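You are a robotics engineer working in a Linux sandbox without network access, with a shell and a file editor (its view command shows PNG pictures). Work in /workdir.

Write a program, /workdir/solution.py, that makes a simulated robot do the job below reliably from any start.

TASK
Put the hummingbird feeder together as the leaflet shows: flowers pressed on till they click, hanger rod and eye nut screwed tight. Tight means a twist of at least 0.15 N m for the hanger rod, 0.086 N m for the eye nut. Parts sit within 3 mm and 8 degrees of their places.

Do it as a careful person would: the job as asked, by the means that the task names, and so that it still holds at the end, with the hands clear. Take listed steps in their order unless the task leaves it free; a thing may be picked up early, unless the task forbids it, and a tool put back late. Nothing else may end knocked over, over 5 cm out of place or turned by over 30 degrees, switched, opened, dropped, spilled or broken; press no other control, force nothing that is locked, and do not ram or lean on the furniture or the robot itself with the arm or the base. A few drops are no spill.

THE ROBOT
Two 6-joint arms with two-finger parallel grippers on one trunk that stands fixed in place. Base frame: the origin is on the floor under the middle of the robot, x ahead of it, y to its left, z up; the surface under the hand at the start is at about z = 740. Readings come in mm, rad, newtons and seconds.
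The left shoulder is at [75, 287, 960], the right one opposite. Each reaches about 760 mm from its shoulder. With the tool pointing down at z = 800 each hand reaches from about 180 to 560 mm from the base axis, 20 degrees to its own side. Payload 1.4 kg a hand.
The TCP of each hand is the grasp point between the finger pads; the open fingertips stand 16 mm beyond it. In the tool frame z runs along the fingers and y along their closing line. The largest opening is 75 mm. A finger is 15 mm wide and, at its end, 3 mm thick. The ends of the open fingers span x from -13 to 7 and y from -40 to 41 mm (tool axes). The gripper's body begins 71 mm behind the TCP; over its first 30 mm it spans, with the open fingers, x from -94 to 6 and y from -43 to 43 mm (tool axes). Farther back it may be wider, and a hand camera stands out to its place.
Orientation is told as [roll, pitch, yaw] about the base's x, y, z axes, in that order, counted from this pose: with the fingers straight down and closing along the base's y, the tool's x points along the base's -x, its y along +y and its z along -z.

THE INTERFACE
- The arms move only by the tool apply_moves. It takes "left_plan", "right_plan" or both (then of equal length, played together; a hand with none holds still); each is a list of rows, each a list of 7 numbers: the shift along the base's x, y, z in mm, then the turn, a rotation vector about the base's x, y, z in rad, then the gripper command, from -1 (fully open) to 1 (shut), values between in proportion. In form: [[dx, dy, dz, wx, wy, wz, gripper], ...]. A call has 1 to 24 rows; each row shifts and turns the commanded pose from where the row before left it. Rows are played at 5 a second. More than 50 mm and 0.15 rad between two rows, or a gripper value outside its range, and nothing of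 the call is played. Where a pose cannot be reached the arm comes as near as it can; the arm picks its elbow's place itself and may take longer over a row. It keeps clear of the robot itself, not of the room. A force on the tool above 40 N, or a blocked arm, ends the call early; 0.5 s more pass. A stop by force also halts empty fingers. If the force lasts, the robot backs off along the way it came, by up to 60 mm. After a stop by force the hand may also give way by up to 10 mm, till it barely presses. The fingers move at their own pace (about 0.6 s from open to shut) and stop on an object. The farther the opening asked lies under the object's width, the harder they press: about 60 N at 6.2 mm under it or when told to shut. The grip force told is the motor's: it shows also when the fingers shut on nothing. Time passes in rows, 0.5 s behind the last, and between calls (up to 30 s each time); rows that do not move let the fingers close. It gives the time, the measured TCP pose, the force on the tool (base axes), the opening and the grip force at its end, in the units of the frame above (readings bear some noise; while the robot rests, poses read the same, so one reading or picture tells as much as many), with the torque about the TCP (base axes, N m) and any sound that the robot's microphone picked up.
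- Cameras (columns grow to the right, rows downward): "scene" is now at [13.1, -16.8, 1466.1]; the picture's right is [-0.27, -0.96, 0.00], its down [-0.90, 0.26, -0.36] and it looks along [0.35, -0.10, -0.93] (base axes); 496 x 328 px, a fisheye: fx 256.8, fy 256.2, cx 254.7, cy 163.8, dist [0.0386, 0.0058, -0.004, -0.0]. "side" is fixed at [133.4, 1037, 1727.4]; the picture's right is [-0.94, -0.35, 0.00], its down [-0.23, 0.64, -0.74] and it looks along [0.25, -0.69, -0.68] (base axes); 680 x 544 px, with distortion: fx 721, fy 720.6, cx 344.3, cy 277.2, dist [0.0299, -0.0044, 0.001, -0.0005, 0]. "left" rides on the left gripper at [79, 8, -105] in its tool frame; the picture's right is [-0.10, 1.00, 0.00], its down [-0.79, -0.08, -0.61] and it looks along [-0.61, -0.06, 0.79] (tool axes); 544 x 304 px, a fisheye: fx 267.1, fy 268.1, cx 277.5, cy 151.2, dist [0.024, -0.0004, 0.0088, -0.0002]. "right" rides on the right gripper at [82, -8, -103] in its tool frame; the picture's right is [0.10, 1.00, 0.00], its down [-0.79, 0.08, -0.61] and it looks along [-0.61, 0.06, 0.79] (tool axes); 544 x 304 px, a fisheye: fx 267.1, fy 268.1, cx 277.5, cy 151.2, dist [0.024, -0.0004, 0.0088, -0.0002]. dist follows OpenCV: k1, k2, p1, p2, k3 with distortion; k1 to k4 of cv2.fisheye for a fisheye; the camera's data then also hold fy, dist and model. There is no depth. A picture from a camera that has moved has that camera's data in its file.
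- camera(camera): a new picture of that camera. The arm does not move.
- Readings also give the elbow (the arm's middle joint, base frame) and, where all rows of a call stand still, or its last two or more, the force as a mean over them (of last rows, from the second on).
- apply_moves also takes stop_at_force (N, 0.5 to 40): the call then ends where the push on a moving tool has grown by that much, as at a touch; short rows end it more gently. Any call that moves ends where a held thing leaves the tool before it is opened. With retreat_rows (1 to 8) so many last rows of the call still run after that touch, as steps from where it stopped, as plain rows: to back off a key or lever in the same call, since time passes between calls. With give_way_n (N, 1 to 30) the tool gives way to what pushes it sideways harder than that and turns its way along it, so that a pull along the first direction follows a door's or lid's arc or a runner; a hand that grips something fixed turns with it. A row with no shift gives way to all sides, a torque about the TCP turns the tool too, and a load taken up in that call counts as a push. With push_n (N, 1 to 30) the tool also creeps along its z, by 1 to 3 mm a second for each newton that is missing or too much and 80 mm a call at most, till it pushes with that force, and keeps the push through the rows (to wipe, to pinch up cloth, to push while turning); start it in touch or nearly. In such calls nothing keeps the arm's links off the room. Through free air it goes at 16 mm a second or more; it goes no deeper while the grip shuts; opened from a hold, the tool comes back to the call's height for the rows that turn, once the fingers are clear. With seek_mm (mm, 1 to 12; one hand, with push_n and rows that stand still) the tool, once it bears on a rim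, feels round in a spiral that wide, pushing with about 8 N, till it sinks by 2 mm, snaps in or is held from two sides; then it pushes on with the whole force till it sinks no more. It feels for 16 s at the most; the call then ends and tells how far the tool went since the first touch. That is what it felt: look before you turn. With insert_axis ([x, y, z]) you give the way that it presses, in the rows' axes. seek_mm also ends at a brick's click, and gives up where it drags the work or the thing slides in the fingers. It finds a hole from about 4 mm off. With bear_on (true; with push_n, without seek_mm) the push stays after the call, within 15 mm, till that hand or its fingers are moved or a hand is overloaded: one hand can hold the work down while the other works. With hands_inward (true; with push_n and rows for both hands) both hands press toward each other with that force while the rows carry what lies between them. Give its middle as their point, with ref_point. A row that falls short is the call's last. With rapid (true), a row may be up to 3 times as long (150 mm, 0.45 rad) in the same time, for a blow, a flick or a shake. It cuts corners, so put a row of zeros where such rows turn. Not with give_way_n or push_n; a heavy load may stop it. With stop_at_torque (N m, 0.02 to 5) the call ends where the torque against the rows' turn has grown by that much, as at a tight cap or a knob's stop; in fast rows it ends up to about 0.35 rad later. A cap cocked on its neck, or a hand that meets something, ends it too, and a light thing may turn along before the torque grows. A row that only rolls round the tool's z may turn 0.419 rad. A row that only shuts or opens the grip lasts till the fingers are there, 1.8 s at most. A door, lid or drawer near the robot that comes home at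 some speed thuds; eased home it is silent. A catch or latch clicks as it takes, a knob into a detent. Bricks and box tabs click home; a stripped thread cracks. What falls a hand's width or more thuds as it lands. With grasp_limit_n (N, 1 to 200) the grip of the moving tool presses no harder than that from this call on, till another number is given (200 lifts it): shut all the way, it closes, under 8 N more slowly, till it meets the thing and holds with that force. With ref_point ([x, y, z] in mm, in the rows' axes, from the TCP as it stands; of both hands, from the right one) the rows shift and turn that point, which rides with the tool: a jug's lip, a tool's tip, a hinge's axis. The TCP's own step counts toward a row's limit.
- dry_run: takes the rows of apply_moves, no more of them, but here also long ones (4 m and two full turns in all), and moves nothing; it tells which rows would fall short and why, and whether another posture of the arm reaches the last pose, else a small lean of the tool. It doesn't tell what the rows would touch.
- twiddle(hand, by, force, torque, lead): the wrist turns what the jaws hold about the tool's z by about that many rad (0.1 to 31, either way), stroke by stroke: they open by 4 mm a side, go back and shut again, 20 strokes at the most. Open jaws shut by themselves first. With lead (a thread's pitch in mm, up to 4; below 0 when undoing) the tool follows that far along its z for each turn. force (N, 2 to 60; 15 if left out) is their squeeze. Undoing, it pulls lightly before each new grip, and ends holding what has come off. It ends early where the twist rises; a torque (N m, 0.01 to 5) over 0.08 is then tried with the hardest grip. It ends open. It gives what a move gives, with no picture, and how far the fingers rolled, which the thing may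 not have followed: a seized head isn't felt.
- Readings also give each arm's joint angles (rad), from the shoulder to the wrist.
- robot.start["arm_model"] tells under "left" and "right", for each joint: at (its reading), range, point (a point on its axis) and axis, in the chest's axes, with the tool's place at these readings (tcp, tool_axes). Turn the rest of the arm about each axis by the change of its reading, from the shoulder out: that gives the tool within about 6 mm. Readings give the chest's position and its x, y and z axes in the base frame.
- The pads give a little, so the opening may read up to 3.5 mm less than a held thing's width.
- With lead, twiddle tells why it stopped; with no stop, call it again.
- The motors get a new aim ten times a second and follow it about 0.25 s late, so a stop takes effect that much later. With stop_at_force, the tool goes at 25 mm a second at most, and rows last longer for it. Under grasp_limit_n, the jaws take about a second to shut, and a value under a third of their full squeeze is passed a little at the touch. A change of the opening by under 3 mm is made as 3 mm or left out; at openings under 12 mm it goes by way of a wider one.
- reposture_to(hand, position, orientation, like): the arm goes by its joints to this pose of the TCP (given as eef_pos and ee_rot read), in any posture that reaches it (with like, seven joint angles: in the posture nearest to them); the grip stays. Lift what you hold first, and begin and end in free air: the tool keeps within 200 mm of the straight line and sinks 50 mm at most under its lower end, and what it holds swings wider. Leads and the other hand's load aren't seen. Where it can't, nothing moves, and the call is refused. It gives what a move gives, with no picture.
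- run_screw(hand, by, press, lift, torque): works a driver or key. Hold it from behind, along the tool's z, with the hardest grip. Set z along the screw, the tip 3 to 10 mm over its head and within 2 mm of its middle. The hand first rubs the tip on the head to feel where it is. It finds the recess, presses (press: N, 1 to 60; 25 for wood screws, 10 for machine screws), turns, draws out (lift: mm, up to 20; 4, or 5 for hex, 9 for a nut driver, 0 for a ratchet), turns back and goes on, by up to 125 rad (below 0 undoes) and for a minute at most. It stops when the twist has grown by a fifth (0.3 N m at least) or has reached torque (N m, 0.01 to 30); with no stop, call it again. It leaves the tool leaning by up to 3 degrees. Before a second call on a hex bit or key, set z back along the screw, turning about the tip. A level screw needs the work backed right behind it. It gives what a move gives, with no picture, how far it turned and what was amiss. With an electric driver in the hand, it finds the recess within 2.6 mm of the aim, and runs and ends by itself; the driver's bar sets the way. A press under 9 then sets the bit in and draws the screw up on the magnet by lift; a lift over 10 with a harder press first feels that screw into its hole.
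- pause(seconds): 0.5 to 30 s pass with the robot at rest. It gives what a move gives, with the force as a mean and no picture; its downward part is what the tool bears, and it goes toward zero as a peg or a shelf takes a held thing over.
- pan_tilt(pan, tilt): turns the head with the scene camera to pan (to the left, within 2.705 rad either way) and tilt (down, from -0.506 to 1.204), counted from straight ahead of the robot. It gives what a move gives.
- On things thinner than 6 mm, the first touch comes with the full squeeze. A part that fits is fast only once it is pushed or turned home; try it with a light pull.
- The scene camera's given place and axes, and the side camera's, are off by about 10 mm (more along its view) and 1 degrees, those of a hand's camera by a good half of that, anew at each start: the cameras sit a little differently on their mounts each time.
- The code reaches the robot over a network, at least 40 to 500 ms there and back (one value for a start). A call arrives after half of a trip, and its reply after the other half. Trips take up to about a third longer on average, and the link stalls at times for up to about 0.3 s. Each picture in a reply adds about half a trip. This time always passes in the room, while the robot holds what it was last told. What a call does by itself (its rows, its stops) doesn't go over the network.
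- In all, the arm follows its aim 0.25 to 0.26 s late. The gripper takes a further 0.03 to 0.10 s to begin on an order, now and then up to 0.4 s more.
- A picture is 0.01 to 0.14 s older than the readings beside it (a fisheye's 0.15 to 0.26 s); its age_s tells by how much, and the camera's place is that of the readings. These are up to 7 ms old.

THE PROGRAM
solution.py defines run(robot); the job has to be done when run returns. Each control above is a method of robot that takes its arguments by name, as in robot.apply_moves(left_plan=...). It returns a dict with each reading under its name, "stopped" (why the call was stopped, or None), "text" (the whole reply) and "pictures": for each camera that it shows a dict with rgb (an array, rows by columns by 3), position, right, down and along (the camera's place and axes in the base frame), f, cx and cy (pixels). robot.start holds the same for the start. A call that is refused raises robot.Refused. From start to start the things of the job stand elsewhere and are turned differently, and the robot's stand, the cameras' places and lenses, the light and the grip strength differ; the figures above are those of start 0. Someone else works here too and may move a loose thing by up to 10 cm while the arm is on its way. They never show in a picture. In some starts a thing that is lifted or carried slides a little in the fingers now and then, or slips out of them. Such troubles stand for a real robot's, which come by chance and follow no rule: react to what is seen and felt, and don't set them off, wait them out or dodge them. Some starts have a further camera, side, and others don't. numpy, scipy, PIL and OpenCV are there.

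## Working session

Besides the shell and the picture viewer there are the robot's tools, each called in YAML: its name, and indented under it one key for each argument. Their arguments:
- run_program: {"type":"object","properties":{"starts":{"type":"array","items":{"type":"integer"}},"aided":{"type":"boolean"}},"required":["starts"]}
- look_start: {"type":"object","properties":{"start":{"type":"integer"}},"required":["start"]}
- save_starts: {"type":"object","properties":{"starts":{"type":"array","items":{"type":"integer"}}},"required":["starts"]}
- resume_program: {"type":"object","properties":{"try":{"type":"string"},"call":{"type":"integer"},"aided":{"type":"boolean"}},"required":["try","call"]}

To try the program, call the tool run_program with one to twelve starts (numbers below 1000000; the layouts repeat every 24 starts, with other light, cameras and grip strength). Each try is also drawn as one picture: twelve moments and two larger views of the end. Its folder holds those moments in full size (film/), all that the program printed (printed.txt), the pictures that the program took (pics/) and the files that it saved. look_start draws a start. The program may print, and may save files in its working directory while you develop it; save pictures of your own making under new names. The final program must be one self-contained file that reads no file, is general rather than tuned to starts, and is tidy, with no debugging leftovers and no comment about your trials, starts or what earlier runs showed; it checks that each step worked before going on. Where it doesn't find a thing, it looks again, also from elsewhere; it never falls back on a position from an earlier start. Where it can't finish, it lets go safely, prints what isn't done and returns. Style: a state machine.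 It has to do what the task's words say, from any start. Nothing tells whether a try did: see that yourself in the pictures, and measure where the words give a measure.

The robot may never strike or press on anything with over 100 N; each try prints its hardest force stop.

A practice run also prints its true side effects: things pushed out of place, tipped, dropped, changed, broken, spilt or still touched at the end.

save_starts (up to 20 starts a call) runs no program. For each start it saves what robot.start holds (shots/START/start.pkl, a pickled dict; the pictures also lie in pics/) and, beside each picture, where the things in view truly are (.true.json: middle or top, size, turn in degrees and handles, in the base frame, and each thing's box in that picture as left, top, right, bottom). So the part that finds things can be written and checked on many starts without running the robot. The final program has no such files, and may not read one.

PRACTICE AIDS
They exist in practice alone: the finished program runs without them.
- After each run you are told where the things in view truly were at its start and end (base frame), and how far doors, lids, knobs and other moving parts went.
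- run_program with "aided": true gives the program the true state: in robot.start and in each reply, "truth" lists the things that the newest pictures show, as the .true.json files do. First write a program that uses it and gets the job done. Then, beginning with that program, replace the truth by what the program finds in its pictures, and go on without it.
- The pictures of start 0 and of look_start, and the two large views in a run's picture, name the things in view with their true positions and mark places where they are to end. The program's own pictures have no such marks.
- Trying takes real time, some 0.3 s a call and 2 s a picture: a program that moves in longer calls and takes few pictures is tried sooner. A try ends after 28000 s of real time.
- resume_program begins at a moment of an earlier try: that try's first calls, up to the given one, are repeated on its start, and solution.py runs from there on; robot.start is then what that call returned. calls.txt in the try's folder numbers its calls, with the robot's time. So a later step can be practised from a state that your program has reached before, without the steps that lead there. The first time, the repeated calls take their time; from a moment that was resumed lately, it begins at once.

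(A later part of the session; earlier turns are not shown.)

```bash
cd /workdir; cat src/p9_job.py
```

```text
# ---------------------------------------------------------------- the job

PARKED = (-1.15, 250, 1000)
SURVEY = ((-0.35, 250, 950, 0, 0, -0.5), (0.15, 380, 930, 0.15, 0.3, 0.4), (0.75, 280, 950, 0, -0.2, -0.3),
          (0.65, 420, 900, 0, 0.1, 0.5))
SWEEP = [(swing, radius, 940, tilt) for radius, tilt in ((260, 0), (430, 0.15))
         for swing in (0.9, 0.3, -0.3, -0.9, -1.5)[::1 if tilt else -1]]
HEAD_VIEWS = ((0.4, 1.0), (-0.4, 1.0), (1.1, 1.1), (-1.1, 1.1))
SQUEEZE = 40
MISSES = np.mgrid[-5:5.01:0.25, -5:5.01:0.25].reshape(2, -1).T
TRIES_PER_STEP = 10


class Thread:
    """The twist to be read when it is tight, the push that keeps the dish from turning along, and its length in rad."""

    def __init__(self, twist, push, length):
        self.twist, self.push, self.length = twist, push, length
        self.turned = 0.0


class Step:
    """One step of the leaflet.

    The part goes on the part of an earlier step. Above that part's origin it meets its pin at the entry height, if it
    is no farther off than the capture, sinks to the loose height, and is pressed or screwed down to the seat height.
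    """

    def __init__(self, body, on=None, heights=(0, 0, 0), capture=1.1, guides=(), offset=(0, 0), thread=None):
        self.body, self.support, self.level = body, on and on.body, on.level + on.seat if on else TABLE_Z
        self.entry, self.loose, self.seat = heights
        self.capture, self.guides, self.offset, self.thread = capture, guides, np.array([*offset[:2], 0.0]), thread
        self.clear = 14 + (self.entry if body.kind is FLOWER or not on else on.body.kind.height)
        self.done = False
        self.troubles = 0

    def place(self, height):
        return act(self.support.T, self.offset) + height * UP


def leaflet(bodies):
    dish, ring, cover, *flowers, rod, guard, moat, nut = bodies
    base = Step(dish)
    lid = Step(cover, base, (73, 35.8, 35.8), guides=(dish, ring))
    hanger = Step(rod, base, (73, 67.5, 59.8), guides=(cover, dish), thread=Thread(0.28, 12, 37))
    return [base, Step(ring, base, (35.6, 23.7, 23.7), 2.2, (dish,)), lid,
            *(Step(flower, lid, (14.6, 9.5, 8), 0.9, (cover,), peg) for flower, peg in zip(flowers, circle(PEG_CIRCLE, 5))),
            hanger, Step(guard, hanger, (90, 36.8, 36.8), guides=(rod, cover)),
            Step(moat, hanger, (105, 70.8, 70.8), guides=(guard, rod)),
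            Step(nut, hanger, (105, 100, 94), guides=(guard, moat, rod), thread=Thread(0.18, 8, 25))]


class Job:
    """The state machine: each state does its work and returns the next state."""

    def __init__(self, robot):
        self.rig = Rig(robot)
        self.world, self.sight, self.arms = self.rig.world, self.rig.sight, self.rig.arms
        self.steps = leaflet(self.world.bodies)
        self.step, self.dish = self.steps[0], self.steps[0].body
        self.room = self.planner = self.arm = self.body = self.grasp = self.rest = self.up = None
        self.astray = False

    def run(self):
        state = self.survey
        while state:
            try:
                state = state()
            except (Trouble, self.rig.robot.Refused) as trouble:
                print(f"Trouble: {trouble}.")
                self.step.troubles += 1
                state = None if self.step.troubles > TRIES_PER_STEP + 3 else self.recover
        left = [step.body.kind.name for step in self.steps if not step.done]
        print("Not done: " + ", ".join(left) + "." if left else "The feeder is put together.")

    # ------------------------------------------------------------ states

    def survey(self):
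        """Finds the parts from the head, then lets each hand's camera calibrate its arm on them."""
        for side, arm in self.arms.items():
            arm.reposture(stance(side, *PARKED))
        views = [self.look_from_head(*way) for way in HEAD_VIEWS[:2]]
        self.room = Room(self.world, views)
        for side in reversed(SIDES):
            arm, located = self.use(side), 0
            for where in SURVEY:
                self.go(stance(side, *where))
                for span in (19, FULL_OPENING) * (located < 2):
                    arm.set_fingers(span)
                    located += self.sight.locate_camera(self.rig.picture(side, masked=False), arm.opening)
                self.look()
        self.room = Room(self.world, views)
        self.planner = Planner(self.world, self.room)
        return self.choose

    def choose(self):
        """Decides what comes next."""
        step = next((step for step in self.steps if not step.done), None)
        if step is None or step.troubles > TRIES_PER_STEP:
            return self.finish
        self.step, self.body = step, step.body
        if self.astray:
            return self.find_feeder
        if step.body is self.dish:
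            return self.find if self.dish.lost else self.make_room
        if step.body.fitted:
            return self.regrip
        if step.body.kind is FLOWER:
            self.take_nearest_flower()
        if self.body.lost:
            return self.find
        return self.prepare([None, 0] if self.body.rest == 0 else [next_rest(self.body), self.body.rest])

    def make_room(self):
        """Clears a place that both hands can work at and stands the dish there."""
        planner = self.planner
        if planner.site is None:
            planner.choose_site(self.dish)
        for body in self.world.known():
            if body is not self.dish and planner.spare(body, planner.site) < 0:
                self.body = body
                return self.prepare([body.rest])
        if norm(self.dish.T[:2, 3] - planner.site) > 15:
            return self.prepare([0])
        self.dish.fitted = self.step.done = True
        return self.choose

    def find(self):
        """Looks for a lost part: from the head, then with each hand's camera from all round."""
        self.use(None)
        for way in HEAD_VIEWS:
            self.look_from_head(*way, any_rest=True)
            if not self.body.lost:
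                return self.choose
        for side in reversed(SIDES):
            self.use(side).span = FULL_OPENING
            for where in SWEEP:
                self.go(stance(side, *where))
                self.look(any_rest=True)
                if not self.body.lost:
                    return self.choose
        self.sight.disproved.clear()
        raise Trouble(f"the {self.body.kind.name} is nowhere to be seen")

    def find_feeder(self):
        """Looks from the head for what has been built so far."""
        self.use(None)
        for way in HEAD_VIEWS:
            view = self.look_from_head(*way)
            for body in reversed(self.world.known()):
                if body.fitted and body.kind.radius > 60 and self.sight.follow(view, body, spreads=[40]):
                    self.astray = False
                    return self.choose
        raise Trouble("the feeder is nowhere to be seen")

    def pick(self):
        """Grasps a part that lies on the table and lifts it."""
        body, arm = self.body, self.use(self.grasp.side)
        for _ in range(3):
            arm.span = self.grasp.opening
            self.go(arm.chain.joints(self.grasp.hover(body.T)))
            self.sighted(body)
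            grasp = self.planner.grasp(body, [arm.side], self.rest, like=self.grasp)
            if grasp is None:
                return self.choose
            self.grasp = grasp
            off = difference(grasp.hover(body.T), arm.tool())
            if norm(off[:3]) < 14 and norm(off[3:]) < 0.12 and arm.span == grasp.opening:
                break
        else:
            raise Trouble(f"the {body.kind.name} is not where it seems")
        out = way_out(grasp.R)
        arm.glide(grasp.hover(body.T))
        arm.glide(shifted(grasp.tool(body.T), 14 * out))
        self.sighted(body)
        arm.glide(shifted(grasp.tool(body.T), out), pace=0.12, free=False)
        self.look(body)
        arm.settle(grasp.tool(body.T), grasp.hold.in_tool, np.diag([1, 1, 0.8, 0.02, 0.02, 0.04]), tries=4)
        self.close_on(body)
        self.up = arm.tool()[2, :3]
        self.raise_by(28)
        self.sighted(body)
        return self.fit if self.rest is None else self.set_down

    def set_down(self):
        """Sets the held part down where, and so that, it can be taken better."""
        body, arm, world = self.body, self.arm, self.world
        lying = 1 < body.kind.rests[body.rest][0] < 2

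        def up():
            return self.up if lying and self.rest == body.rest else rest_up(body.kind, self.rest, body.T[:3, :3])

        def goal(height):
            resting = self.planner.resting(body, up(), self.rest)
            return pose(rot_z(rotvec(R @ resting[:3, :3].T)[2]), [*spot, height]) @ resting

        fitters = self.fitters()
        taker = arm.side if arm.side in fitters or not fitters else fitters[0]
        spot, R = self.planner.berth(body, up(), self.rest, self.grasp.opening, taker,
                                     self.planner.site if body is self.dish else None)
        self.go(arm.chain.joints(goal(24)))
        self.look(body)
        arm.glide(goal(4))
        arm.settle(goal(4), body.T[:3, 3], np.diag([4, 4, 2, 0.02, 0.02, 0.1]), tries=2)
        arm.glide(goal(-2.5), pace=0.06, free=False)
        self.release()
        tilt, height = body.kind.rests[self.rest]
        R = body.T[:3, :3]
        level = math.cos(tilt) * UP + math.sin(tilt) * unit(R[:, 2] * [1, 1, 0])
        world.place(body, pose(turn_onto(R[:, 2], level) @ R, [*body.T[:2, 3], TABLE_Z + height]),
                    3 * RESTING + FIRM + 0.05 * SPIN)
        body.rest, body.sure = self.rest, self.rest == 0
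        self.withdraw(body)
        return self.choose

    def fit(self):
        """Brings the held part over its pin and lowers it there, feeling round for the pin if it misses."""
        step, body, arm = self.step, self.body, self.arm
        R = self.planner.fitting_turn(arm.side, body.T, [step.place(step.clear), step.place(step.seat)],
                                      self.grasp.opening, [body], step.thread)
        if R is None:
            raise Trouble(f"the {body.kind.name} can't be fitted as it is held")
        aside = R[:2, 1] * (body.kind.radius + 25) * (body.kind in (COVER, GUARD))
        aside *= np.sign(aside @ (arm.tool()[:2, 3] - step.place(0)[:2]))
        self.go(arm.chain.joints(self.upright(R, step.clear, aside)))
        self.sighted(body, *step.guides)
        arm.glide(self.upright(R, step.clear))
        arm.glide(self.upright(R, step.entry + 6), pace=0.12)
        self.rig.clicked = False
        distances = np.linalg.norm(MISSES, axis=1)
        belief = np.exp(-0.5 * (distances / 0.9) ** 2) + 0.03 * np.exp(-0.5 * (distances / 2.5) ** 2)
        catches = 0.9 / (1 + np.exp((np.linalg.norm(MISSES[:, None] - MISSES, axis=-1) - step.capture) / 0.2))
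        for _ in range(16):
            self.look(body, *step.guides)
            if self.tap(R, MISSES[np.argmax(catches @ belief)]):
                return self.screw if step.thread else self.press if body.kind is FLOWER else self.leave
            belief *= 1 - catches[np.argmin(np.linalg.norm(MISSES - self.over_support()[:2], axis=1))]
            self.look(body, *step.guides)
            arm.glide(self.upright(R, step.entry + 5), pace=0.1, free=False)
        raise Trouble(f"the {body.kind.name} does not go on")

    def press(self):
        """Presses the held flower down, ever harder, till it clicks."""
        arm, q = self.arm, self.arm.q
        way = unit(self.dish.T[:3, 3] - 300 * UP - self.step.place(0))
        for force in (10, 16, 22, 28, 34):
            if not self.rig.clicked:
                arm.push(q, force * way)
        arm.push(arm.q, np.zeros(3))
        if not self.rig.clicked:
            raise Trouble("the flower does not click")
        return self.leave

    def screw(self):
        """Makes one stroke with the held rod or nut. The dish's grip on the table limits the twist."""
        step, arm, thread = self.step, self.arm, self.step.thread
        start = self.upright(arm.tool()[:3, :3], self.over_support()[2])
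        room = min(PI if self.body.kind is NUT else 3.6, SIDES[arm.side] * arm.q[5] + 1.9)
        axis, angle, push, firm = step.place(0), 0.0, thread.push, 0
        while angle < room - 0.05 and firm < 2:
            seated = angle and arm.twist() > 0.6 * thread.twist
            if seated and arm.twist() < thread.twist:
                push = min(push + 3, 26)
            stride = min(0.15 if seated else room / 4, room - angle)
            arm.swivel(start, axis, -angle, -angle - stride, force=-push * UP)
            angle += stride
            firm = (firm + 1) * (arm.twist() >= thread.twist)
        thread.turned += angle
        arm.push(arm.q, np.zeros(3))
        self.world.blur(self.world.doubt(self.built(), (4 if seated or firm else 0.7) * RESTING))
        if firm == 2:
            return self.leave
        if thread.turned > 2 * thread.length:
            thread.turned = 0.0
            raise Trouble(f"the {self.body.kind.name} does not get tight")
        self.release(wide=True)
        self.tie(max(step.seat, step.loose - (step.loose - step.seat) * thread.turned / thread.length), 1.5)
        return self.regrip

    def regrip(self):
        """Takes hold anew of a part that is on its pin but not yet fast."""
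        step, body, hold = self.step, self.body, HOLDS[self.body.kind][0]
        sides = self.fitters() or list(SIDES)
        arm = self.arm if self.arm and self.arm.side in sides else self.use(sides[0])
        held, opening = pose(DOWN, hold.in_tool - DOWN @ hold.point), self.wide_opening()
        headings = AROUND if hold.closing is None else azimuth(body.T[:, 0]) + np.array([0, PI])
        R = self.planner.fitting_turn(arm.side, held, [body.T[:3, 3]], opening, self.built(), step.thread, headings)
        if R is None:
            raise Trouble(f"no hand can get at the {body.kind.name}")
        self.grasp = grasp = Grasp(arm.side, body.kind, hold, R, body.T, opening, 0)
        if norm(grasp.tool(body.T)[:3, 3] - arm.tool()[:3, 3]) < 15:
            arm.refresh()
            back = wrap(azimuth(R[:, 0]) - azimuth(arm.tool()[:, 0]) - PI + 0.5) + PI - 0.5
            arm.swivel(grasp.tool(body.T), body.T[:3, 3], -back, 0)
        else:
            arm.span = opening
            self.go(arm.chain.joints(grasp.hover(body.T)))
            self.sighted(body, *step.guides)
            arm.glide(grasp.hover(body.T))
            arm.glide(grasp.tool(body.T), pace=0.15, free=False)
        self.look(body, *step.guides)
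        arm.settle(grasp.tool(body.T), hold.in_tool, np.diag([1, 1, 2, 0.02, 0.02, 0.06]), tries=3)
        self.close_on(body)
        return self.screw if step.thread else self.press

    def leave(self):
        """Lets go of a part that is home and checks that it sits at its height."""
        step, body = self.step, self.body
        self.release(wide=bool(step.thread))
        self.withdraw(body, *step.guides)
        if self.over_support()[2] > step.seat + 3.5:
            raise Trouble(f"the {body.kind.name} sits too high")
        self.tie(step.seat, 0.3)
        step.done, body.buried = True, body.kind is FLOWER
        if all(other.done for other in self.steps if other.body.kind is FLOWER):
            for other in self.built():
                other.turn_matters = other.turn_known = False
        return self.choose

    def recover(self):
        """Brings the hand back to an empty, raised state after any trouble."""
        arm, body = self.arm, self.held()
        if self.planner is None:
            return self.survey
        if arm is None:
            return self.choose
        arm.push(arm.q, np.zeros(3))
        if body and arm.opening < self.grasp.hold.width - 4.5:
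            self.release()
            body.lost, body.sure = not body.fitted, False
        elif body and not body.fitted:
            self.raise_by(max(10, 0 if self.rest is not None else self.step.clear - self.over_support()[2]))
            self.rest = body.rest if self.rest is None else self.rest
            return self.set_down
        elif body:
            self.release(wide=True)
        elif self.grasp and arm.span < self.grasp.opening:
            arm.set_fingers(self.grasp.opening)
        if arm.tool()[2, 3] < TABLE_Z + 230:
            self.raise_by(45)
        self.look(any_rest=True)
        return self.choose

    def finish(self):
        self.use(None)

    # ------------------------------------------------------------ helpers

    def prepare(self, rests):
        """Plans a grasp for the first of these that can be had: fitting the part (None) or a rest to set it down in."""
        for self.rest in rests:
            grasp = self.planner.grasp(self.body, self.fitters() if self.rest is None else SIDES, self.rest)
            if grasp:
                self.grasp = grasp
                return self.pick
        raise Trouble(f"no hand can get at the {self.body.kind.name}")

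    def fitters(self):
        """The arms that can reach the place of the part in hand."""
        step = next(step for step in self.steps if step.body is self.body)
        hold, site, sides = HOLDS[step.body.kind][0], self.dish.T[:2, 3] if self.dish.fitted else self.planner.site, []
        for side in SIDES:
            farthest = site + unit(site - arm_base(side)[:2]) * norm(step.offset)
            height = step.level + step.clear + hold.point[2] + hold.in_tool[2]
            q = self.planner.joints(side, stacked(turns(rot_z, AROUND) @ DOWN, [*farthest, height]))
            if not np.isnan(q).any() if step.thread else (slack(q) > 0.1).any():
                sides.append(side)
        return sides

    def take_nearest_flower(self):
        """The flowers are alike, so the handiest one is taken for the next peg."""
        waiting = [step for step in self.steps if step.body.kind is FLOWER and not step.body.fitted]
        nearest = min(waiting, key=lambda step: np.inf if step.body.lost else norm(step.body.T[:2, 3] - self.dish.T[:2, 3]))
        self.step.body, nearest.body = nearest.body, self.step.body
        self.body = self.step.body

    def held(self):
        return next((body for body in self.world.bodies if body.hand), None)

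    def built(self):
        return [body for body in self.world.bodies if body.fitted and not body.hand]

    def over_support(self):
        return self.world.pose(self.body)[:3, 3] - self.step.place(0)

    def upright(self, R, height, offset=(0, 0)):
        """The tool's pose, turned about like R, that holds the part upright at this height over its place."""
        held = self.body.T
        R = turn_onto(R @ held[:3, 2], UP) @ R
        return pose(R, self.step.place(height) + [*offset, 0] - R @ held[:3, 3])

    def tap(self, R, offset):
        """Lowers the held part at this offset from its pin; returns whether it went on."""
        step, arm, origin = self.step, self.arm, self.body.T[:3, 3]
        way = arm.dip_way(origin)[0]
        tolerance = np.diag([0.35 * step.capture] * 2 + [1, 0.015, 0.015, 0.15])
        tolerance[:3, 2] = 1.6 * way
        arm.settle(shifted(self.upright(R, step.entry, offset), -3.8 * way), origin, tolerance, tries=8)
        arm.dip(origin, self.over_support()[2] - step.entry + 7)
        if self.over_support()[2] > step.entry - 2.2:
            return False
        arm.glide(self.upright(R, step.loose - 2, self.over_support()[:2]), pace=0.1, force=-2 * UP)
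        self.body.fitted = self.over_support()[2] < step.loose + max(2.8, 0.3 * (step.entry - step.loose))
        return self.body.fitted

    def tie(self, height, doubt):
        """Takes in that the fitted part stands upright on its pin at this height."""
        world, step = self.world, self.step
        play = (0.1, 0.002) if step.thread else (step.capture / 2, 0.01)
        world.blur(world.doubt([step.body], [1, 1, 2, 0.02, 0.02, 0]))
        T, H = world.relative(world.body_frame(step.support), world.body_frame(step.body))
        error = np.r_[step.offset + height * UP - T[:3, 3], np.cross(T[:3, 2], UP)[:2]]
        world.require(H[:5], error, np.array([play[0], play[0], doubt, play[1], play[1]]))

    def close_on(self, body):
        """Shuts the fingers, which draw the part to their middle."""
        world, arm, hold = self.world, self.arm, self.grasp.hold
        arm.set_fingers(0, SQUEEZE)
        if not hold.width - 4.5 < arm.opening < min(self.grasp.opening - 6, hold.width + 8):
            raise Trouble(f"the fingers have not closed on the {body.kind.name}")
        world.attach(body, arm.side)
        point = act(body.T, hold.point)
        if not body.fitted:
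            world.blur(world.doubt([body], [0.4, 2, 0.3, 0.02, 0.015, 0.06], point))
        world.require(world.rows(body.slot, lever(point - body.T[:3, 3]))[1:2], -point[1:2],
                      1.0 if body.fitted else 0.5 if body.kind in (FLOWER, NUT) else 0.15)

    def wide_opening(self):
        """An opening in which the fingers can turn round the part."""
        return 11 + (32.4 if self.body.kind is NUT else HOLDS[self.body.kind][0].width + 3)

    def release(self, wide=False):
        body = self.held()
        self.world.detach(body)
        self.arm.set_fingers(self.wide_opening() if wide else self.grasp.opening)

    def withdraw(self, body, *others):
        """Draws the open hand off a part and looks at it."""
        self.arm.glide(self.grasp.backed_off(self.arm.tool(), body.T), pace=0.18)
        self.world.blur(self.world.doubt([body], [0.5, 0.5, 1, 0.01, 0.01, 0]) * body.fitted)
        self.look(body, *others)

    def use(self, side):
        """Parks the other arm and returns this one."""
        if self.arm is not None and self.arm.side != side:
            self.go(stance(self.arm.side, *PARKED))
        self.arm = self.arms.get(side)
        return self.arm

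    def go(self, q):
        arm, load = self.arm, self.held()
        if slack(q) < -0.02:
            raise Trouble(f"the {arm.side} arm can't reach there")
        if load is None:
            arm.refresh()
        path = self.room.route(arm.side, np.clip(q, Q_LOW, Q_HIGH), max(arm.opening, arm.span), load)
        arm.follow(path, pace=0.5 if load else 0.8)

    def raise_by(self, height):
        """Lifts the hand straight up, or draws it in as well where the arm is too short for that."""
        arm = self.arm
        goal = shifted(arm.tool(), height * UP)
        if slack(arm.chain.joints(goal)) > 0:
            arm.glide(goal, pace=0.15, free=False)
        else:
            arm.follow([self.room.raised(arm.side, arm.q, forward(arm.side, arm.q)[0][2, 3] + height, 800)], 0.15)

    def look(self, *first, any_rest=False):
        return self.study(self.rig.picture(self.arm.side), first, any_rest)

    def look_from_head(self, pan, tilt, any_rest=False):
        self.rig.call("pan_tilt", pan=pan, tilt=tilt)
        view = self.rig.picture("scene")
        self.study(view, (), any_rest)
        return view

    def study(self, view, first, any_rest):
        seen = self.sight.track(view, first)
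        return seen + self.sight.search(view, [body for body in self.world.bodies if body.lost], any_rest)

    def sighted(self, body, *guides):
        """Takes a picture in which the part, and one at least of the guides, has to be found."""
        seen = self.look(body, *guides)
        if guides and not any(guide in seen for guide in guides):
            self.astray = True
            raise Trouble("the feeder is not to be seen where it should be")
        if body not in seen:
            raise Trouble(f"the {body.kind.name} is not to be seen where it should be")


def run(robot):
    Job(robot).run()
```

```bash
cd /workdir; cat src/p8_plan.py src/p7_arm.py
```

```text
# ---------------------------------------------------------------- choosing grasps and places

AROUND = np.arange(36) * PI / 18
SITE_RADIUS = 96.0
WOUND_BACK = 1.75


def stacked(R, t):
    T = np.zeros((len(R), 4, 4))
    T[:, :3, :3], T[:, :3, 3], T[:, 3, 3] = R, t, 1
    return T


def turns(about, angles):
    return np.array([about(angle) for angle in angles])


def strain(q):
    """How awkward joint angles are; infinite where they can't be had."""
    room = slack(q)
    cost = 0.25 * q[..., 5] ** 2 + 0.6 * (q[..., 4] - PI / 2) ** 2 + 30 * np.maximum(0.25 - room, 0) ** 2
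    return np.where(room > 0, cost, np.inf)


def cheapest(costs, further, limit=600):
    """The index with the least sum of its cost and its further cost, which is reckoned only as far as needed."""
    order = np.argsort(costs)[:min(limit, np.isfinite(costs).sum())]
    best, least = None, np.inf
    for first in range(0, len(order), 40):
        batch = order[first:first + 40]
        if costs[batch[0]] >= least:
            break
        totals = costs[batch] + further(batch)
        if totals.min() < least:
            best, least = batch[totals.argmin()], totals.min()
    return best, least


def tightness(gaps):
    return np.where(gaps > 0, 2 * np.maximum(1 - gaps / ROOMY, 0) ** 2, np.inf)


def way_out(R):
    """The direction in which a tool of this orientation leaves a part on the table."""
    return unit(UP - R[..., 2])


def rest_up(kind, rest, R):
    """Which way is up, in the tool's frame, when a part that is held with the orientation R lies in this rest."""
    tilt, axis = kind.rests[rest][0], R[..., 2]
    return math.cos(tilt) * axis + math.sin(tilt) * unit(axis * axis[..., 2:] - UP)


def next_rest(body):
    """The rest on the way to standing upright: a part that is upside down is first laid on its side."""
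    tilts = [tilt for tilt, _ in body.kind.rests]
    return len(tilts) - 1 if tilts[body.rest] > 3 else 0


class Grasp:
    """A tool orientation at one of a part's holds, which follows the part as more is learnt of its pose."""

    def __init__(self, side, kind, hold, R, T, opening, cost):
        self.side, self.kind, self.hold, self.R, self.opening, self.cost = side, kind, hold, R, opening, cost
        self.heading = self.heading_at(T)

    def heading_at(self, T):
        if self.hold.closing is not None:
            return azimuth(T[:3, :3] @ self.hold.closing)
        return azimuth(T[:3, 2]) if abs(T[2, 2]) < 0.5 else 0.0

    def tool(self, T):
        R = rot_z(self.heading_at(T) - self.heading) @ self.R
        return pose(R, act(T, self.hold.point) - R @ self.hold.in_tool)

    def backed_off(self, tool, T):
        """The tool's pose when the open hand has been drawn clear of the part."""
        spheres = hand_spheres(self.side, self.opening)
        for distance in range(40, 100, 10):
            clear = shifted(tool, distance * way_out(tool[:3, :3]))
            if (self.kind.distance(act(inv(T) @ clear, spheres[:, :3])) - spheres[:, 3]).min() > 16:
                break
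        return clear

    def hover(self, T):
        return self.backed_off(self.tool(T), T)


class Planner:
    def __init__(self, world, room):
        self.world, self.room = world, room
        self.site = None

    def joints(self, side, tools):
        return self.world.chains[side].joints(tools, exact=False)

    def grasp(self, body, sides, rest=None, T=None, like=None):
        """The best grasp of a part, or None: for fitting it, or else for setting it down in the given rest."""
        T = body.T if T is None else T
        grasps = [self.grasp_at(body, T, side, hold, rest, like) for side in sides for hold in HOLDS[body.kind]
                  if rest is not None or hold.for_fitting]
        return min(filter(None, grasps), key=lambda grasp: grasp.cost, default=None)

    def grasp_at(self, body, T, side, hold, rest, like):
        kind, lying = body.kind, abs(T[2, 2]) < 0.5
        if hold.closing is None and not lying:
            closings, slants, rolls = AROUND, np.zeros(1), np.array([0, -0.25, 0.25, -0.5, 0.5])
        else:
            way = np.cross(T[:3, 2], UP) if hold.closing is None else T[:3, :3] @ hold.closing
            if abs(way[2]) > 0.3:
                return None
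            closings, rolls = azimuth(way) + np.array([0, PI]), np.zeros(1)
            slants = np.linspace(-1, 1, 7) * hold.slant if hold.slant and rest == body.rest else np.zeros(1)
        tilts = np.arange(-20, 24) * 0.05
        if rest is None:
            tilts, rolls = np.zeros(1), np.zeros(1)
        elif len(closings) > 2:
            tilts = np.r_[-0.7, -0.5, -0.3, -0.15, 0:0.7:0.1, 0.7:1.16:0.05]
        grid = np.stack(np.meshgrid(closings, slants, tilts, rolls, indexing="ij"), -1).reshape(-1, 4)
        R = (turns(rot_z, np.add.outer(closings, slants).ravel() - PI / 2)[:, None, None]
             @ turns(rot_y, -tilts)[:, None] @ turns(rot_z, rolls) @ DOWN).reshape(-1, 3, 3)
        tools = stacked(R, act(T, hold.point) - R @ hold.in_tool)
        above = stacked(R, tools[:, :3, 3] + 45 * way_out(R))
        costs = (np.maximum(strain(self.joints(side, tools)), strain(self.joints(side, above)))
                 + 4 * abs(grid[:, 1]) + 3 * grid[:, 2] ** 2 + 12 * abs(grid[:, 3]) + 0.4 * (not hold.for_fitting))
        if like is not None:
            costs += np.minimum(1.5, 3 * np.linalg.norm(R - like.R, axis=(1, 2))) + (hold is not like.hold)
        snug = hold.width + 3 + 16 * hold.slant * (len(slants) > 1)
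        opening = snug + 11
        spheres, tight = hand_spheres(side, opening), hand_spheres(side, snug)
        fingertip = spheres[:, 2] > 0

        def over_table(heights):
            heights = heights - spheres[:, 3]
            return np.where(heights[:, fingertip].min(1) > 0.5, heights[:, ~fingertip].min(1) - 2, -1)

        def further(batch):
            local = inv(T) @ tools[batch]
            own = np.min([(kind.distance(s[:, :3] @ local[:, :3, :3].transpose(0, 2, 1) + local[:, None, :3, 3])
                           - s[:, 3]).min(1) for s in (spheres, tight)], 0)
            gaps = [over_table(R[batch, 2] @ spheres[:, :3].T + tools[batch, 2, 3:] - TABLE_Z)]
            if rest not in (None, body.rest):
                held = local[:, :3, :3].transpose(0, 2, 1)
                up = rest_up(kind, rest, held)
                origin = -np.einsum("nij,nj->ni", held, local[:, :3, 3])
                gaps.append(over_table(up @ spheres[:, :3].T - (up * origin).sum(1)[:, None] + kind.rests[rest][1]))
            gaps += [self.room.clearance(side, poses, opening, ignore=[body])
                     for poses in (tools[batch], (tools[batch] + above[batch]) / 2, above[batch])]
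            return np.where(own > 0.4, tightness(np.min(gaps, 0)), np.inf)

        best, cost = cheapest(costs, further)
        return None if best is None else Grasp(side, kind, hold, R[best], T, opening, cost)

    def fitting_turn(self, side, held, places, opening, ignore, screwed, headings=AROUND):
        """The best orientation of the tool for holding a part upright at all these places, or None."""
        R = turns(rot_z, headings) @ turn_onto(DOWN @ held[:3, 2], UP) @ DOWN
        tools = [stacked(R, place - R @ held[:3, 3]) for place in places]
        joints = [self.joints(side, poses) for poses in tools]
        costs = np.max([strain(q) for q in joints], 0)
        if screwed:
            if np.isnan(joints).any():
                return None
            costs = np.where(np.isfinite(costs), abs(SIDES[side] * joints[0][:, 5] - WOUND_BACK), np.inf)
        best, _ = cheapest(costs, lambda batch: tightness(np.min(
            [self.room.clearance(side, poses[batch], opening, ignore=ignore) for poses in tools], 0)))
        return None if best is None else R[best]

    def choose_site(self, dish):
        """Where to build: within reach of both hands, with as little as possible to clear away."""
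        spots = np.vstack([dish.T[:2, 3], np.mgrid[290:470:10, -200:201:10].reshape(2, -1).T])
        left, right = (np.linalg.norm(spots - arm_base(side)[:2], axis=1) for side in SIDES)
        costs = (np.maximum(left - 425, 0) / 8 + np.maximum(right - 450, 0) / 20 + (left + right) / 400
                 + np.maximum(110 - self.room.inside_table(spots), 0) / 5 + np.maximum(300 - spots[:, 0], 0) / 20
                 + 0.8 * (np.arange(len(spots)) > 0))
        costs += np.maximum(60 - self.room.furniture_gap(np.c_[spots, np.full(len(spots), TABLE_Z)]) + SITE_RADIUS / 2, 0) / 10
        for body in self.world.known():
            if body is not dish:
                spare = self.spare(body, spots)
                costs += (spare < 8) * (1 + body.kind.radius / 200) + 0.2 * np.clip(1 - spare / 30, 0, 1)
        self.site = spots[costs.argmin()]

    @staticmethod
    def spare(body, site):
        """By how much a loose part stays clear of the room that building takes."""
        needed = DISH.radius + 4 if body.kind is RING else SITE_RADIUS + (6 if body.kind is COVER else 20)
        return np.linalg.norm(site - act(body.T, body.kind.middle)[:2], axis=-1) - body.kind.radius - needed

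    def resting(self, body, up, rest):
        """The tool's pose, but for its heading, when the held part rests on the table with its middle over the origin."""
        R = turn_onto(DOWN @ up, UP) @ DOWN
        middle = R @ act(body.T, body.kind.middle)
        return pose(R, [-middle[0], -middle[1], TABLE_Z + body.kind.rests[rest][1] - (R @ body.T[:3, 3])[2]])

    def berth(self, body, up, rest, opening, taker, spot=None):
        """A spot and a heading at which to set the held part down, handy for the arm that takes it next."""
        side, kind = body.hand, body.kind
        spots = np.mgrid[210:620:20, -700:701:20].reshape(2, -1).T if spot is None else np.array([spot])
        costs = np.linalg.norm(spots - self.world.pose(body)[:2, 3], axis=1) / 400
        if spot is None:
            extent = kind.radius if rest == 0 else kind.span
            ground = np.c_[spots, np.full(len(spots), TABLE_Z + 8)]
            gaps = [self.room.furniture_gap(ground) - 20, self.room.inside_table(spots) - 20,
                    np.linalg.norm(spots - self.site, axis=1) - SITE_RADIUS - 25]
            gaps += [np.linalg.norm(spots - act(other.T, other.kind.middle)[:2], axis=1) - other.kind.span
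                     for other in self.world.bodies if other.T is not None and not other.hand]
            gaps = np.min(gaps, 0) - extent
            reach = np.linalg.norm(spots - arm_base(taker)[:2], axis=1)
            costs += np.where(gaps > 10, 2 * np.maximum(1 - gaps / 70, 0) ** 2, np.inf)
            costs += np.maximum(abs(reach - (430 if rest else 380)) - 60, 0) / 20
        resting = self.resting(body, up, rest)
        headings = turns(rot_z, AROUND)
        R = np.tile(headings @ resting[:3, :3], (len(spots), 1, 1))
        tools = stacked(R, (np.pad(spots, ((0, 0), (0, 1)))[:, None] + headings @ resting[:3, 3]).reshape(-1, 3))
        above = stacked(R, tools[:, :3, 3] + 50 * way_out(R))
        costs = np.repeat(costs, len(AROUND)) + np.maximum(strain(self.joints(side, tools)), strain(self.joints(side, above)))
        if 1 < kind.rests[rest][0] < 2:
            outward = unit(np.repeat(spots - arm_base(taker)[:2], len(AROUND), 0))
            costs += 2 * (1 + (unit((R @ body.T[:3, 2])[:, :2]) * outward).sum(1))
        best, _ = cheapest(costs, lambda batch: tightness(np.minimum(
            self.room.clearance(side, tools[batch], opening, body), self.room.clearance(side, above[batch], opening))), 2000)
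        if best is None:
            raise Trouble(f"no place to set the {kind.name} down")
        return spots[best // len(AROUND)], R[best]


# ---------------------------------------------------------------- moving the arms

TRAIL = np.array([5, 22, 17, 11, 11, 11]) * 1e-3      # how far friction lets each joint trail its command
SCATTER = np.array([1.5, 3, 4, 3, 1.8, 2]) * 1e-3
STIFFNESS = np.array([80, 80, 80, 10, 10, 10]) * 1e3  # N mm / rad
SUBSETS = [np.flatnonzero(bits) for bits in itertools.product((0, 1), repeat=6)][1:]
FULL_OPENING = 75.0
STALE_ROWS = 180


class Arm:
    """Commands one soft arm so that its joints, rather than its commands, end where they are wanted."""

    def __init__(self, rig, side):
        self.rig, self.side, self.chain = rig, side, rig.world.chains[side]
        self.trail = np.array([-TRAIL, TRAIL])
        self.way = np.zeros(6)
        self.span = FULL_OPENING
        self.squeeze = None
        self.sync(self.q, exact=False)

    @property
    def q(self):
        return self.chain.q

    @property
    def opening(self):
        return self.rig.reading[self.side + "_gripper_width"]

    def tool(self):
        return self.chain.tool()

    def sync(self, aim, exact):
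        self.aim, self.command = aim.copy(), forward(self.side, aim)[0]
        self.rows = 0 if exact else STALE_ROWS

    def refresh(self):
        """The robot's own command creeps off the one that is kept here, so it is set anew from time to time."""
        if self.rows >= STALE_ROWS:
            self.reposture(np.clip(self.aim, Q_LOW + 0.01, Q_HIGH - 0.01))

    def reposture(self, q):
        """Goes to these joint angles by the robot's own means, after which the command is known exactly."""
        T = forward(self.side, q)[0]
        R = T[:3, :3] @ DOWN
        angles = [math.atan2(R[2, 1], R[2, 2]), -math.asin(R[2, 0]), azimuth(R[:, 0])]
        reply = self.rig.call("reposture_to", hand=self.side, position=T[:3, 3].tolist(), orientation=angles,
                              like=np.insert(q, 2, 0).tolist())
        self.sync(self.q if reply["stopped"] else q, exact=not reply["stopped"])

    def strides(self, a, b):
        """The fewest rows, as a fraction, in which the tool gets from one set of joint angles to another."""
        step = forward(self.side, (a + b) / 2)[1] @ (b - a)
        return max(norm(step[:3]) / 46, norm(step[3:]) / 0.14, abs(b - a).max() / 0.16)

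    def play(self, aims, **options):
        """Plays joint commands as rows. The robot rounds rows, so they are rounded here and the rest is carried on."""
        rows = []
        for aim in aims:
            for part in np.linspace(self.aim, aim, int(self.strides(self.aim, aim)) + 2)[1:]:
                step = difference(forward(self.side, part)[0], self.command)
                step = np.r_[step[:3].round(1), step[3:].round(3)]
                self.command, self.aim = nudged(self.command, step), part
                rows.append([*step.tolist(), round(1 - 2 * self.span / FULL_OPENING, 3)])
        self.rows += len(rows)
        for first in range(0, len(rows), 24):
            reply = self.rig.call("apply_moves", **{self.side + "_plan": rows[first:first + 24]}, **options)
            if reply["stopped"]:
                self.sync(self.q, exact=False)
                raise Trouble(f"the {self.side} arm was stopped: {reply['stopped']}")

    def set_fingers(self, span, squeeze=None):
        self.span = float(np.clip(span, 0, FULL_OPENING))
        self.play([self.aim] * 4, **({"grasp_limit_n": squeeze} if squeeze else {}))

    def allowance(self, way):
        return self.trail.mean(0) + way * (self.trail[1] - self.trail[0]) / 2

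    def learn(self, before, way):
        """Learns the friction from the joints that have just moved in free air."""
        for j in np.flatnonzero((abs(way) > 0.99) & ((self.q - before) * way > 0.002)):
            end = int(way[j] > 0)
            miss = np.clip(self.aim[j] - self.q[j] - self.trail[end, j], -0.012, 0.012)
            self.trail[end, j] += 0.6 * miss
            self.trail[1 - end, j] += 0.3 * miss
        half = np.clip((self.trail[1] - self.trail[0]) / 2, 0.6 * TRAIL, 1.6 * TRAIL)
        self.trail = np.clip(self.trail.mean(0), -0.03, 0.03) + np.outer([-1, 1], half)

    def follow(self, goals, pace=0.7, force=None, free=True):
        """Goes through these joint angles, easing in and out, and pushes with the given force on top."""
        points = np.array([self.q, *goals])
        marks = np.cumsum([0] + [self.strides(a, b) + 1e-6 for a, b in zip(points, points[1:])])
        calls = int(marks[-1] / pace / 18) + 1
        speeds = np.minimum(1, (np.arange(int(marks[-1] / calls / pace) + 4) + 1) / 3)
        speeds *= np.minimum(1, np.arange(len(speeds), 0, -1) ** 1.3 / 6)
        for call in range(calls):
            before = last = self.q
            aims = []
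            for mark in (call + np.cumsum(speeds) / speeds.sum()) * marks[-1] / calls:
                goal = np.array([np.interp(mark, marks, column) for column in points.T])
                self.way = np.clip(self.way + (goal - last) / 0.002, -1, 1)
                aims.append(goal + self.allowance(self.way) + self.effort(goal, force))
                last = goal
            self.play(aims + aims[-1:])
            if free and force is None:
                self.learn(before, self.way)

    def effort(self, q, force):
        """The joint commands, beyond q, with which the TCP pushes with this force."""
        return 0 if force is None else forward(self.side, q)[1][:3].T @ force / STIFFNESS

    def push(self, q, force):
        """Changes the push at these joint angles smoothly to this force."""
        end = q + self.effort(q, force)
        self.play([*np.linspace(self.aim, end, 5)[1:], end])

    def trace(self, tools, pace, **options):
        goals = np.array([self.chain.joints(T) for T in tools])
        if slack(goals).min() < -0.02:
            raise Trouble(f"the {self.side} arm can't reach all along its way")
        self.follow(np.clip(goals, Q_LOW, Q_HIGH), pace, **options)

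    def glide(self, T, pace=0.25, **options):
        """Moves the tool along a straight line."""
        start = self.tool()
        step = difference(T, start)
        count = int(max(norm(step[:3]) / 12, norm(step[3:]) / 0.08)) + 1
        self.trace([nudged(start, step * (k + 1) / count) for k in range(count)], pace, **options)

    def swivel(self, T, axis, start, end, **options):
        """Takes the tool through the poses that T has when turned about an upright axis from one angle to another."""
        angles = np.linspace(start, end, int(abs(end - start) / 0.1) + 2)[1:]
        self.trace([pose(rot_z(angle), axis) @ shifted(T, -axis) for angle in angles], 0.85, **options)

    def twist(self):
        """The torque against a clockwise turn, the wrist's own friction included."""
        return self.rig.reading[self.side + "_moment"][2]

    def trim(self, error, point, tolerance):
        """Takes out a small error in the pose of a point on the tool, with as few joints as will do it."""
        T, J = forward(self.side, self.q)
        J = np.linalg.solve(tolerance, lever(point - self.tool()[:3, 3]) @ J)
        error, best = np.linalg.solve(tolerance, error), None
        for joints in SUBSETS:
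            A = J[:, joints]
            turn = np.linalg.solve(A.T @ A + 20 * np.eye(len(joints)), A.T @ error)
            cost = norm(error - A @ turn) ** 2 + norm(A * SCATTER[joints]) ** 2
            if best is None or cost < best[0]:
                best = cost, joints, turn
        _, joints, turn = best
        before, change = self.q, np.zeros(6)
        change[joints] = turn
        self.way = np.sign(change)
        aim = before + change + self.allowance(self.way)
        self.play([aim + self.way * np.clip(0.006 - abs(change) / 2, 0, 1), aim, aim])
        self.learn(before, self.way)
        stuck = (self.q - before) * self.way < 0.0008
        self.trail += 0.0015 * np.array([np.minimum(self.way, 0), np.maximum(self.way, 0)]) * stuck

    def settle(self, goal, point, tolerance, tries=6):
        """Trims the tool's pose till a point on it, given in the tool's frame, is as near its goal as asked."""
        for _ in range(tries):
            at = self.tool() @ pose(t=point)
            error = difference(goal @ pose(t=point), at)
            if abs(np.linalg.solve(tolerance, error)).max() < 1:
                break
            self.trim(error, at[:3, 3], tolerance)

    def dip_way(self, point):
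        """How a point on the tool moves, for each mm that it sinks, when only the shoulder turns."""
        T, J = forward(self.side, self.q + self.chain.offsets(self.q))
        way = lever(T[:3, :3] @ point)[:3] @ J[:, 1]
        return way / -way[2], -1 / way[2]

    def dip(self, point, depth):
        """Lowers the hand by the shoulder alone, so that friction keeps the other joints just where they are."""
        self.way = np.array([0, 1.0, 0, 0, 0, 0])
        start = self.q + self.allowance(self.way)
        end = start + self.way * depth * self.dip_way(point)[1]
        self.play([*np.linspace(start, end, int(depth / 1.5) + 2), end])


class Rig:
    """The robot, with all that it has learnt from its readings and pictures."""

    def __init__(self, robot):
        self.robot, self.reading = robot, robot.start
        self.clicked = False
        self.world = World(robot.start)
        self.sight = Sight(self.world)
        self.arms = {side: Arm(self, side) for side in SIDES}

    def call(self, control, **arguments):
        self.reading = getattr(self.robot, control)(**arguments)
        self.clicked |= bool(re.search("heard:.*(snap|click)", self.reading["text"]))
        for side in SIDES:
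            self.world.follow(side, joints_read(side, self.reading))
        return self.reading

    def picture(self, name, masked=True):
        picture = self.robot.camera(camera=name)["pictures"][name]
        return self.sight.view(name, picture, self.arms[name].opening if masked and name in SIDES else None)
```

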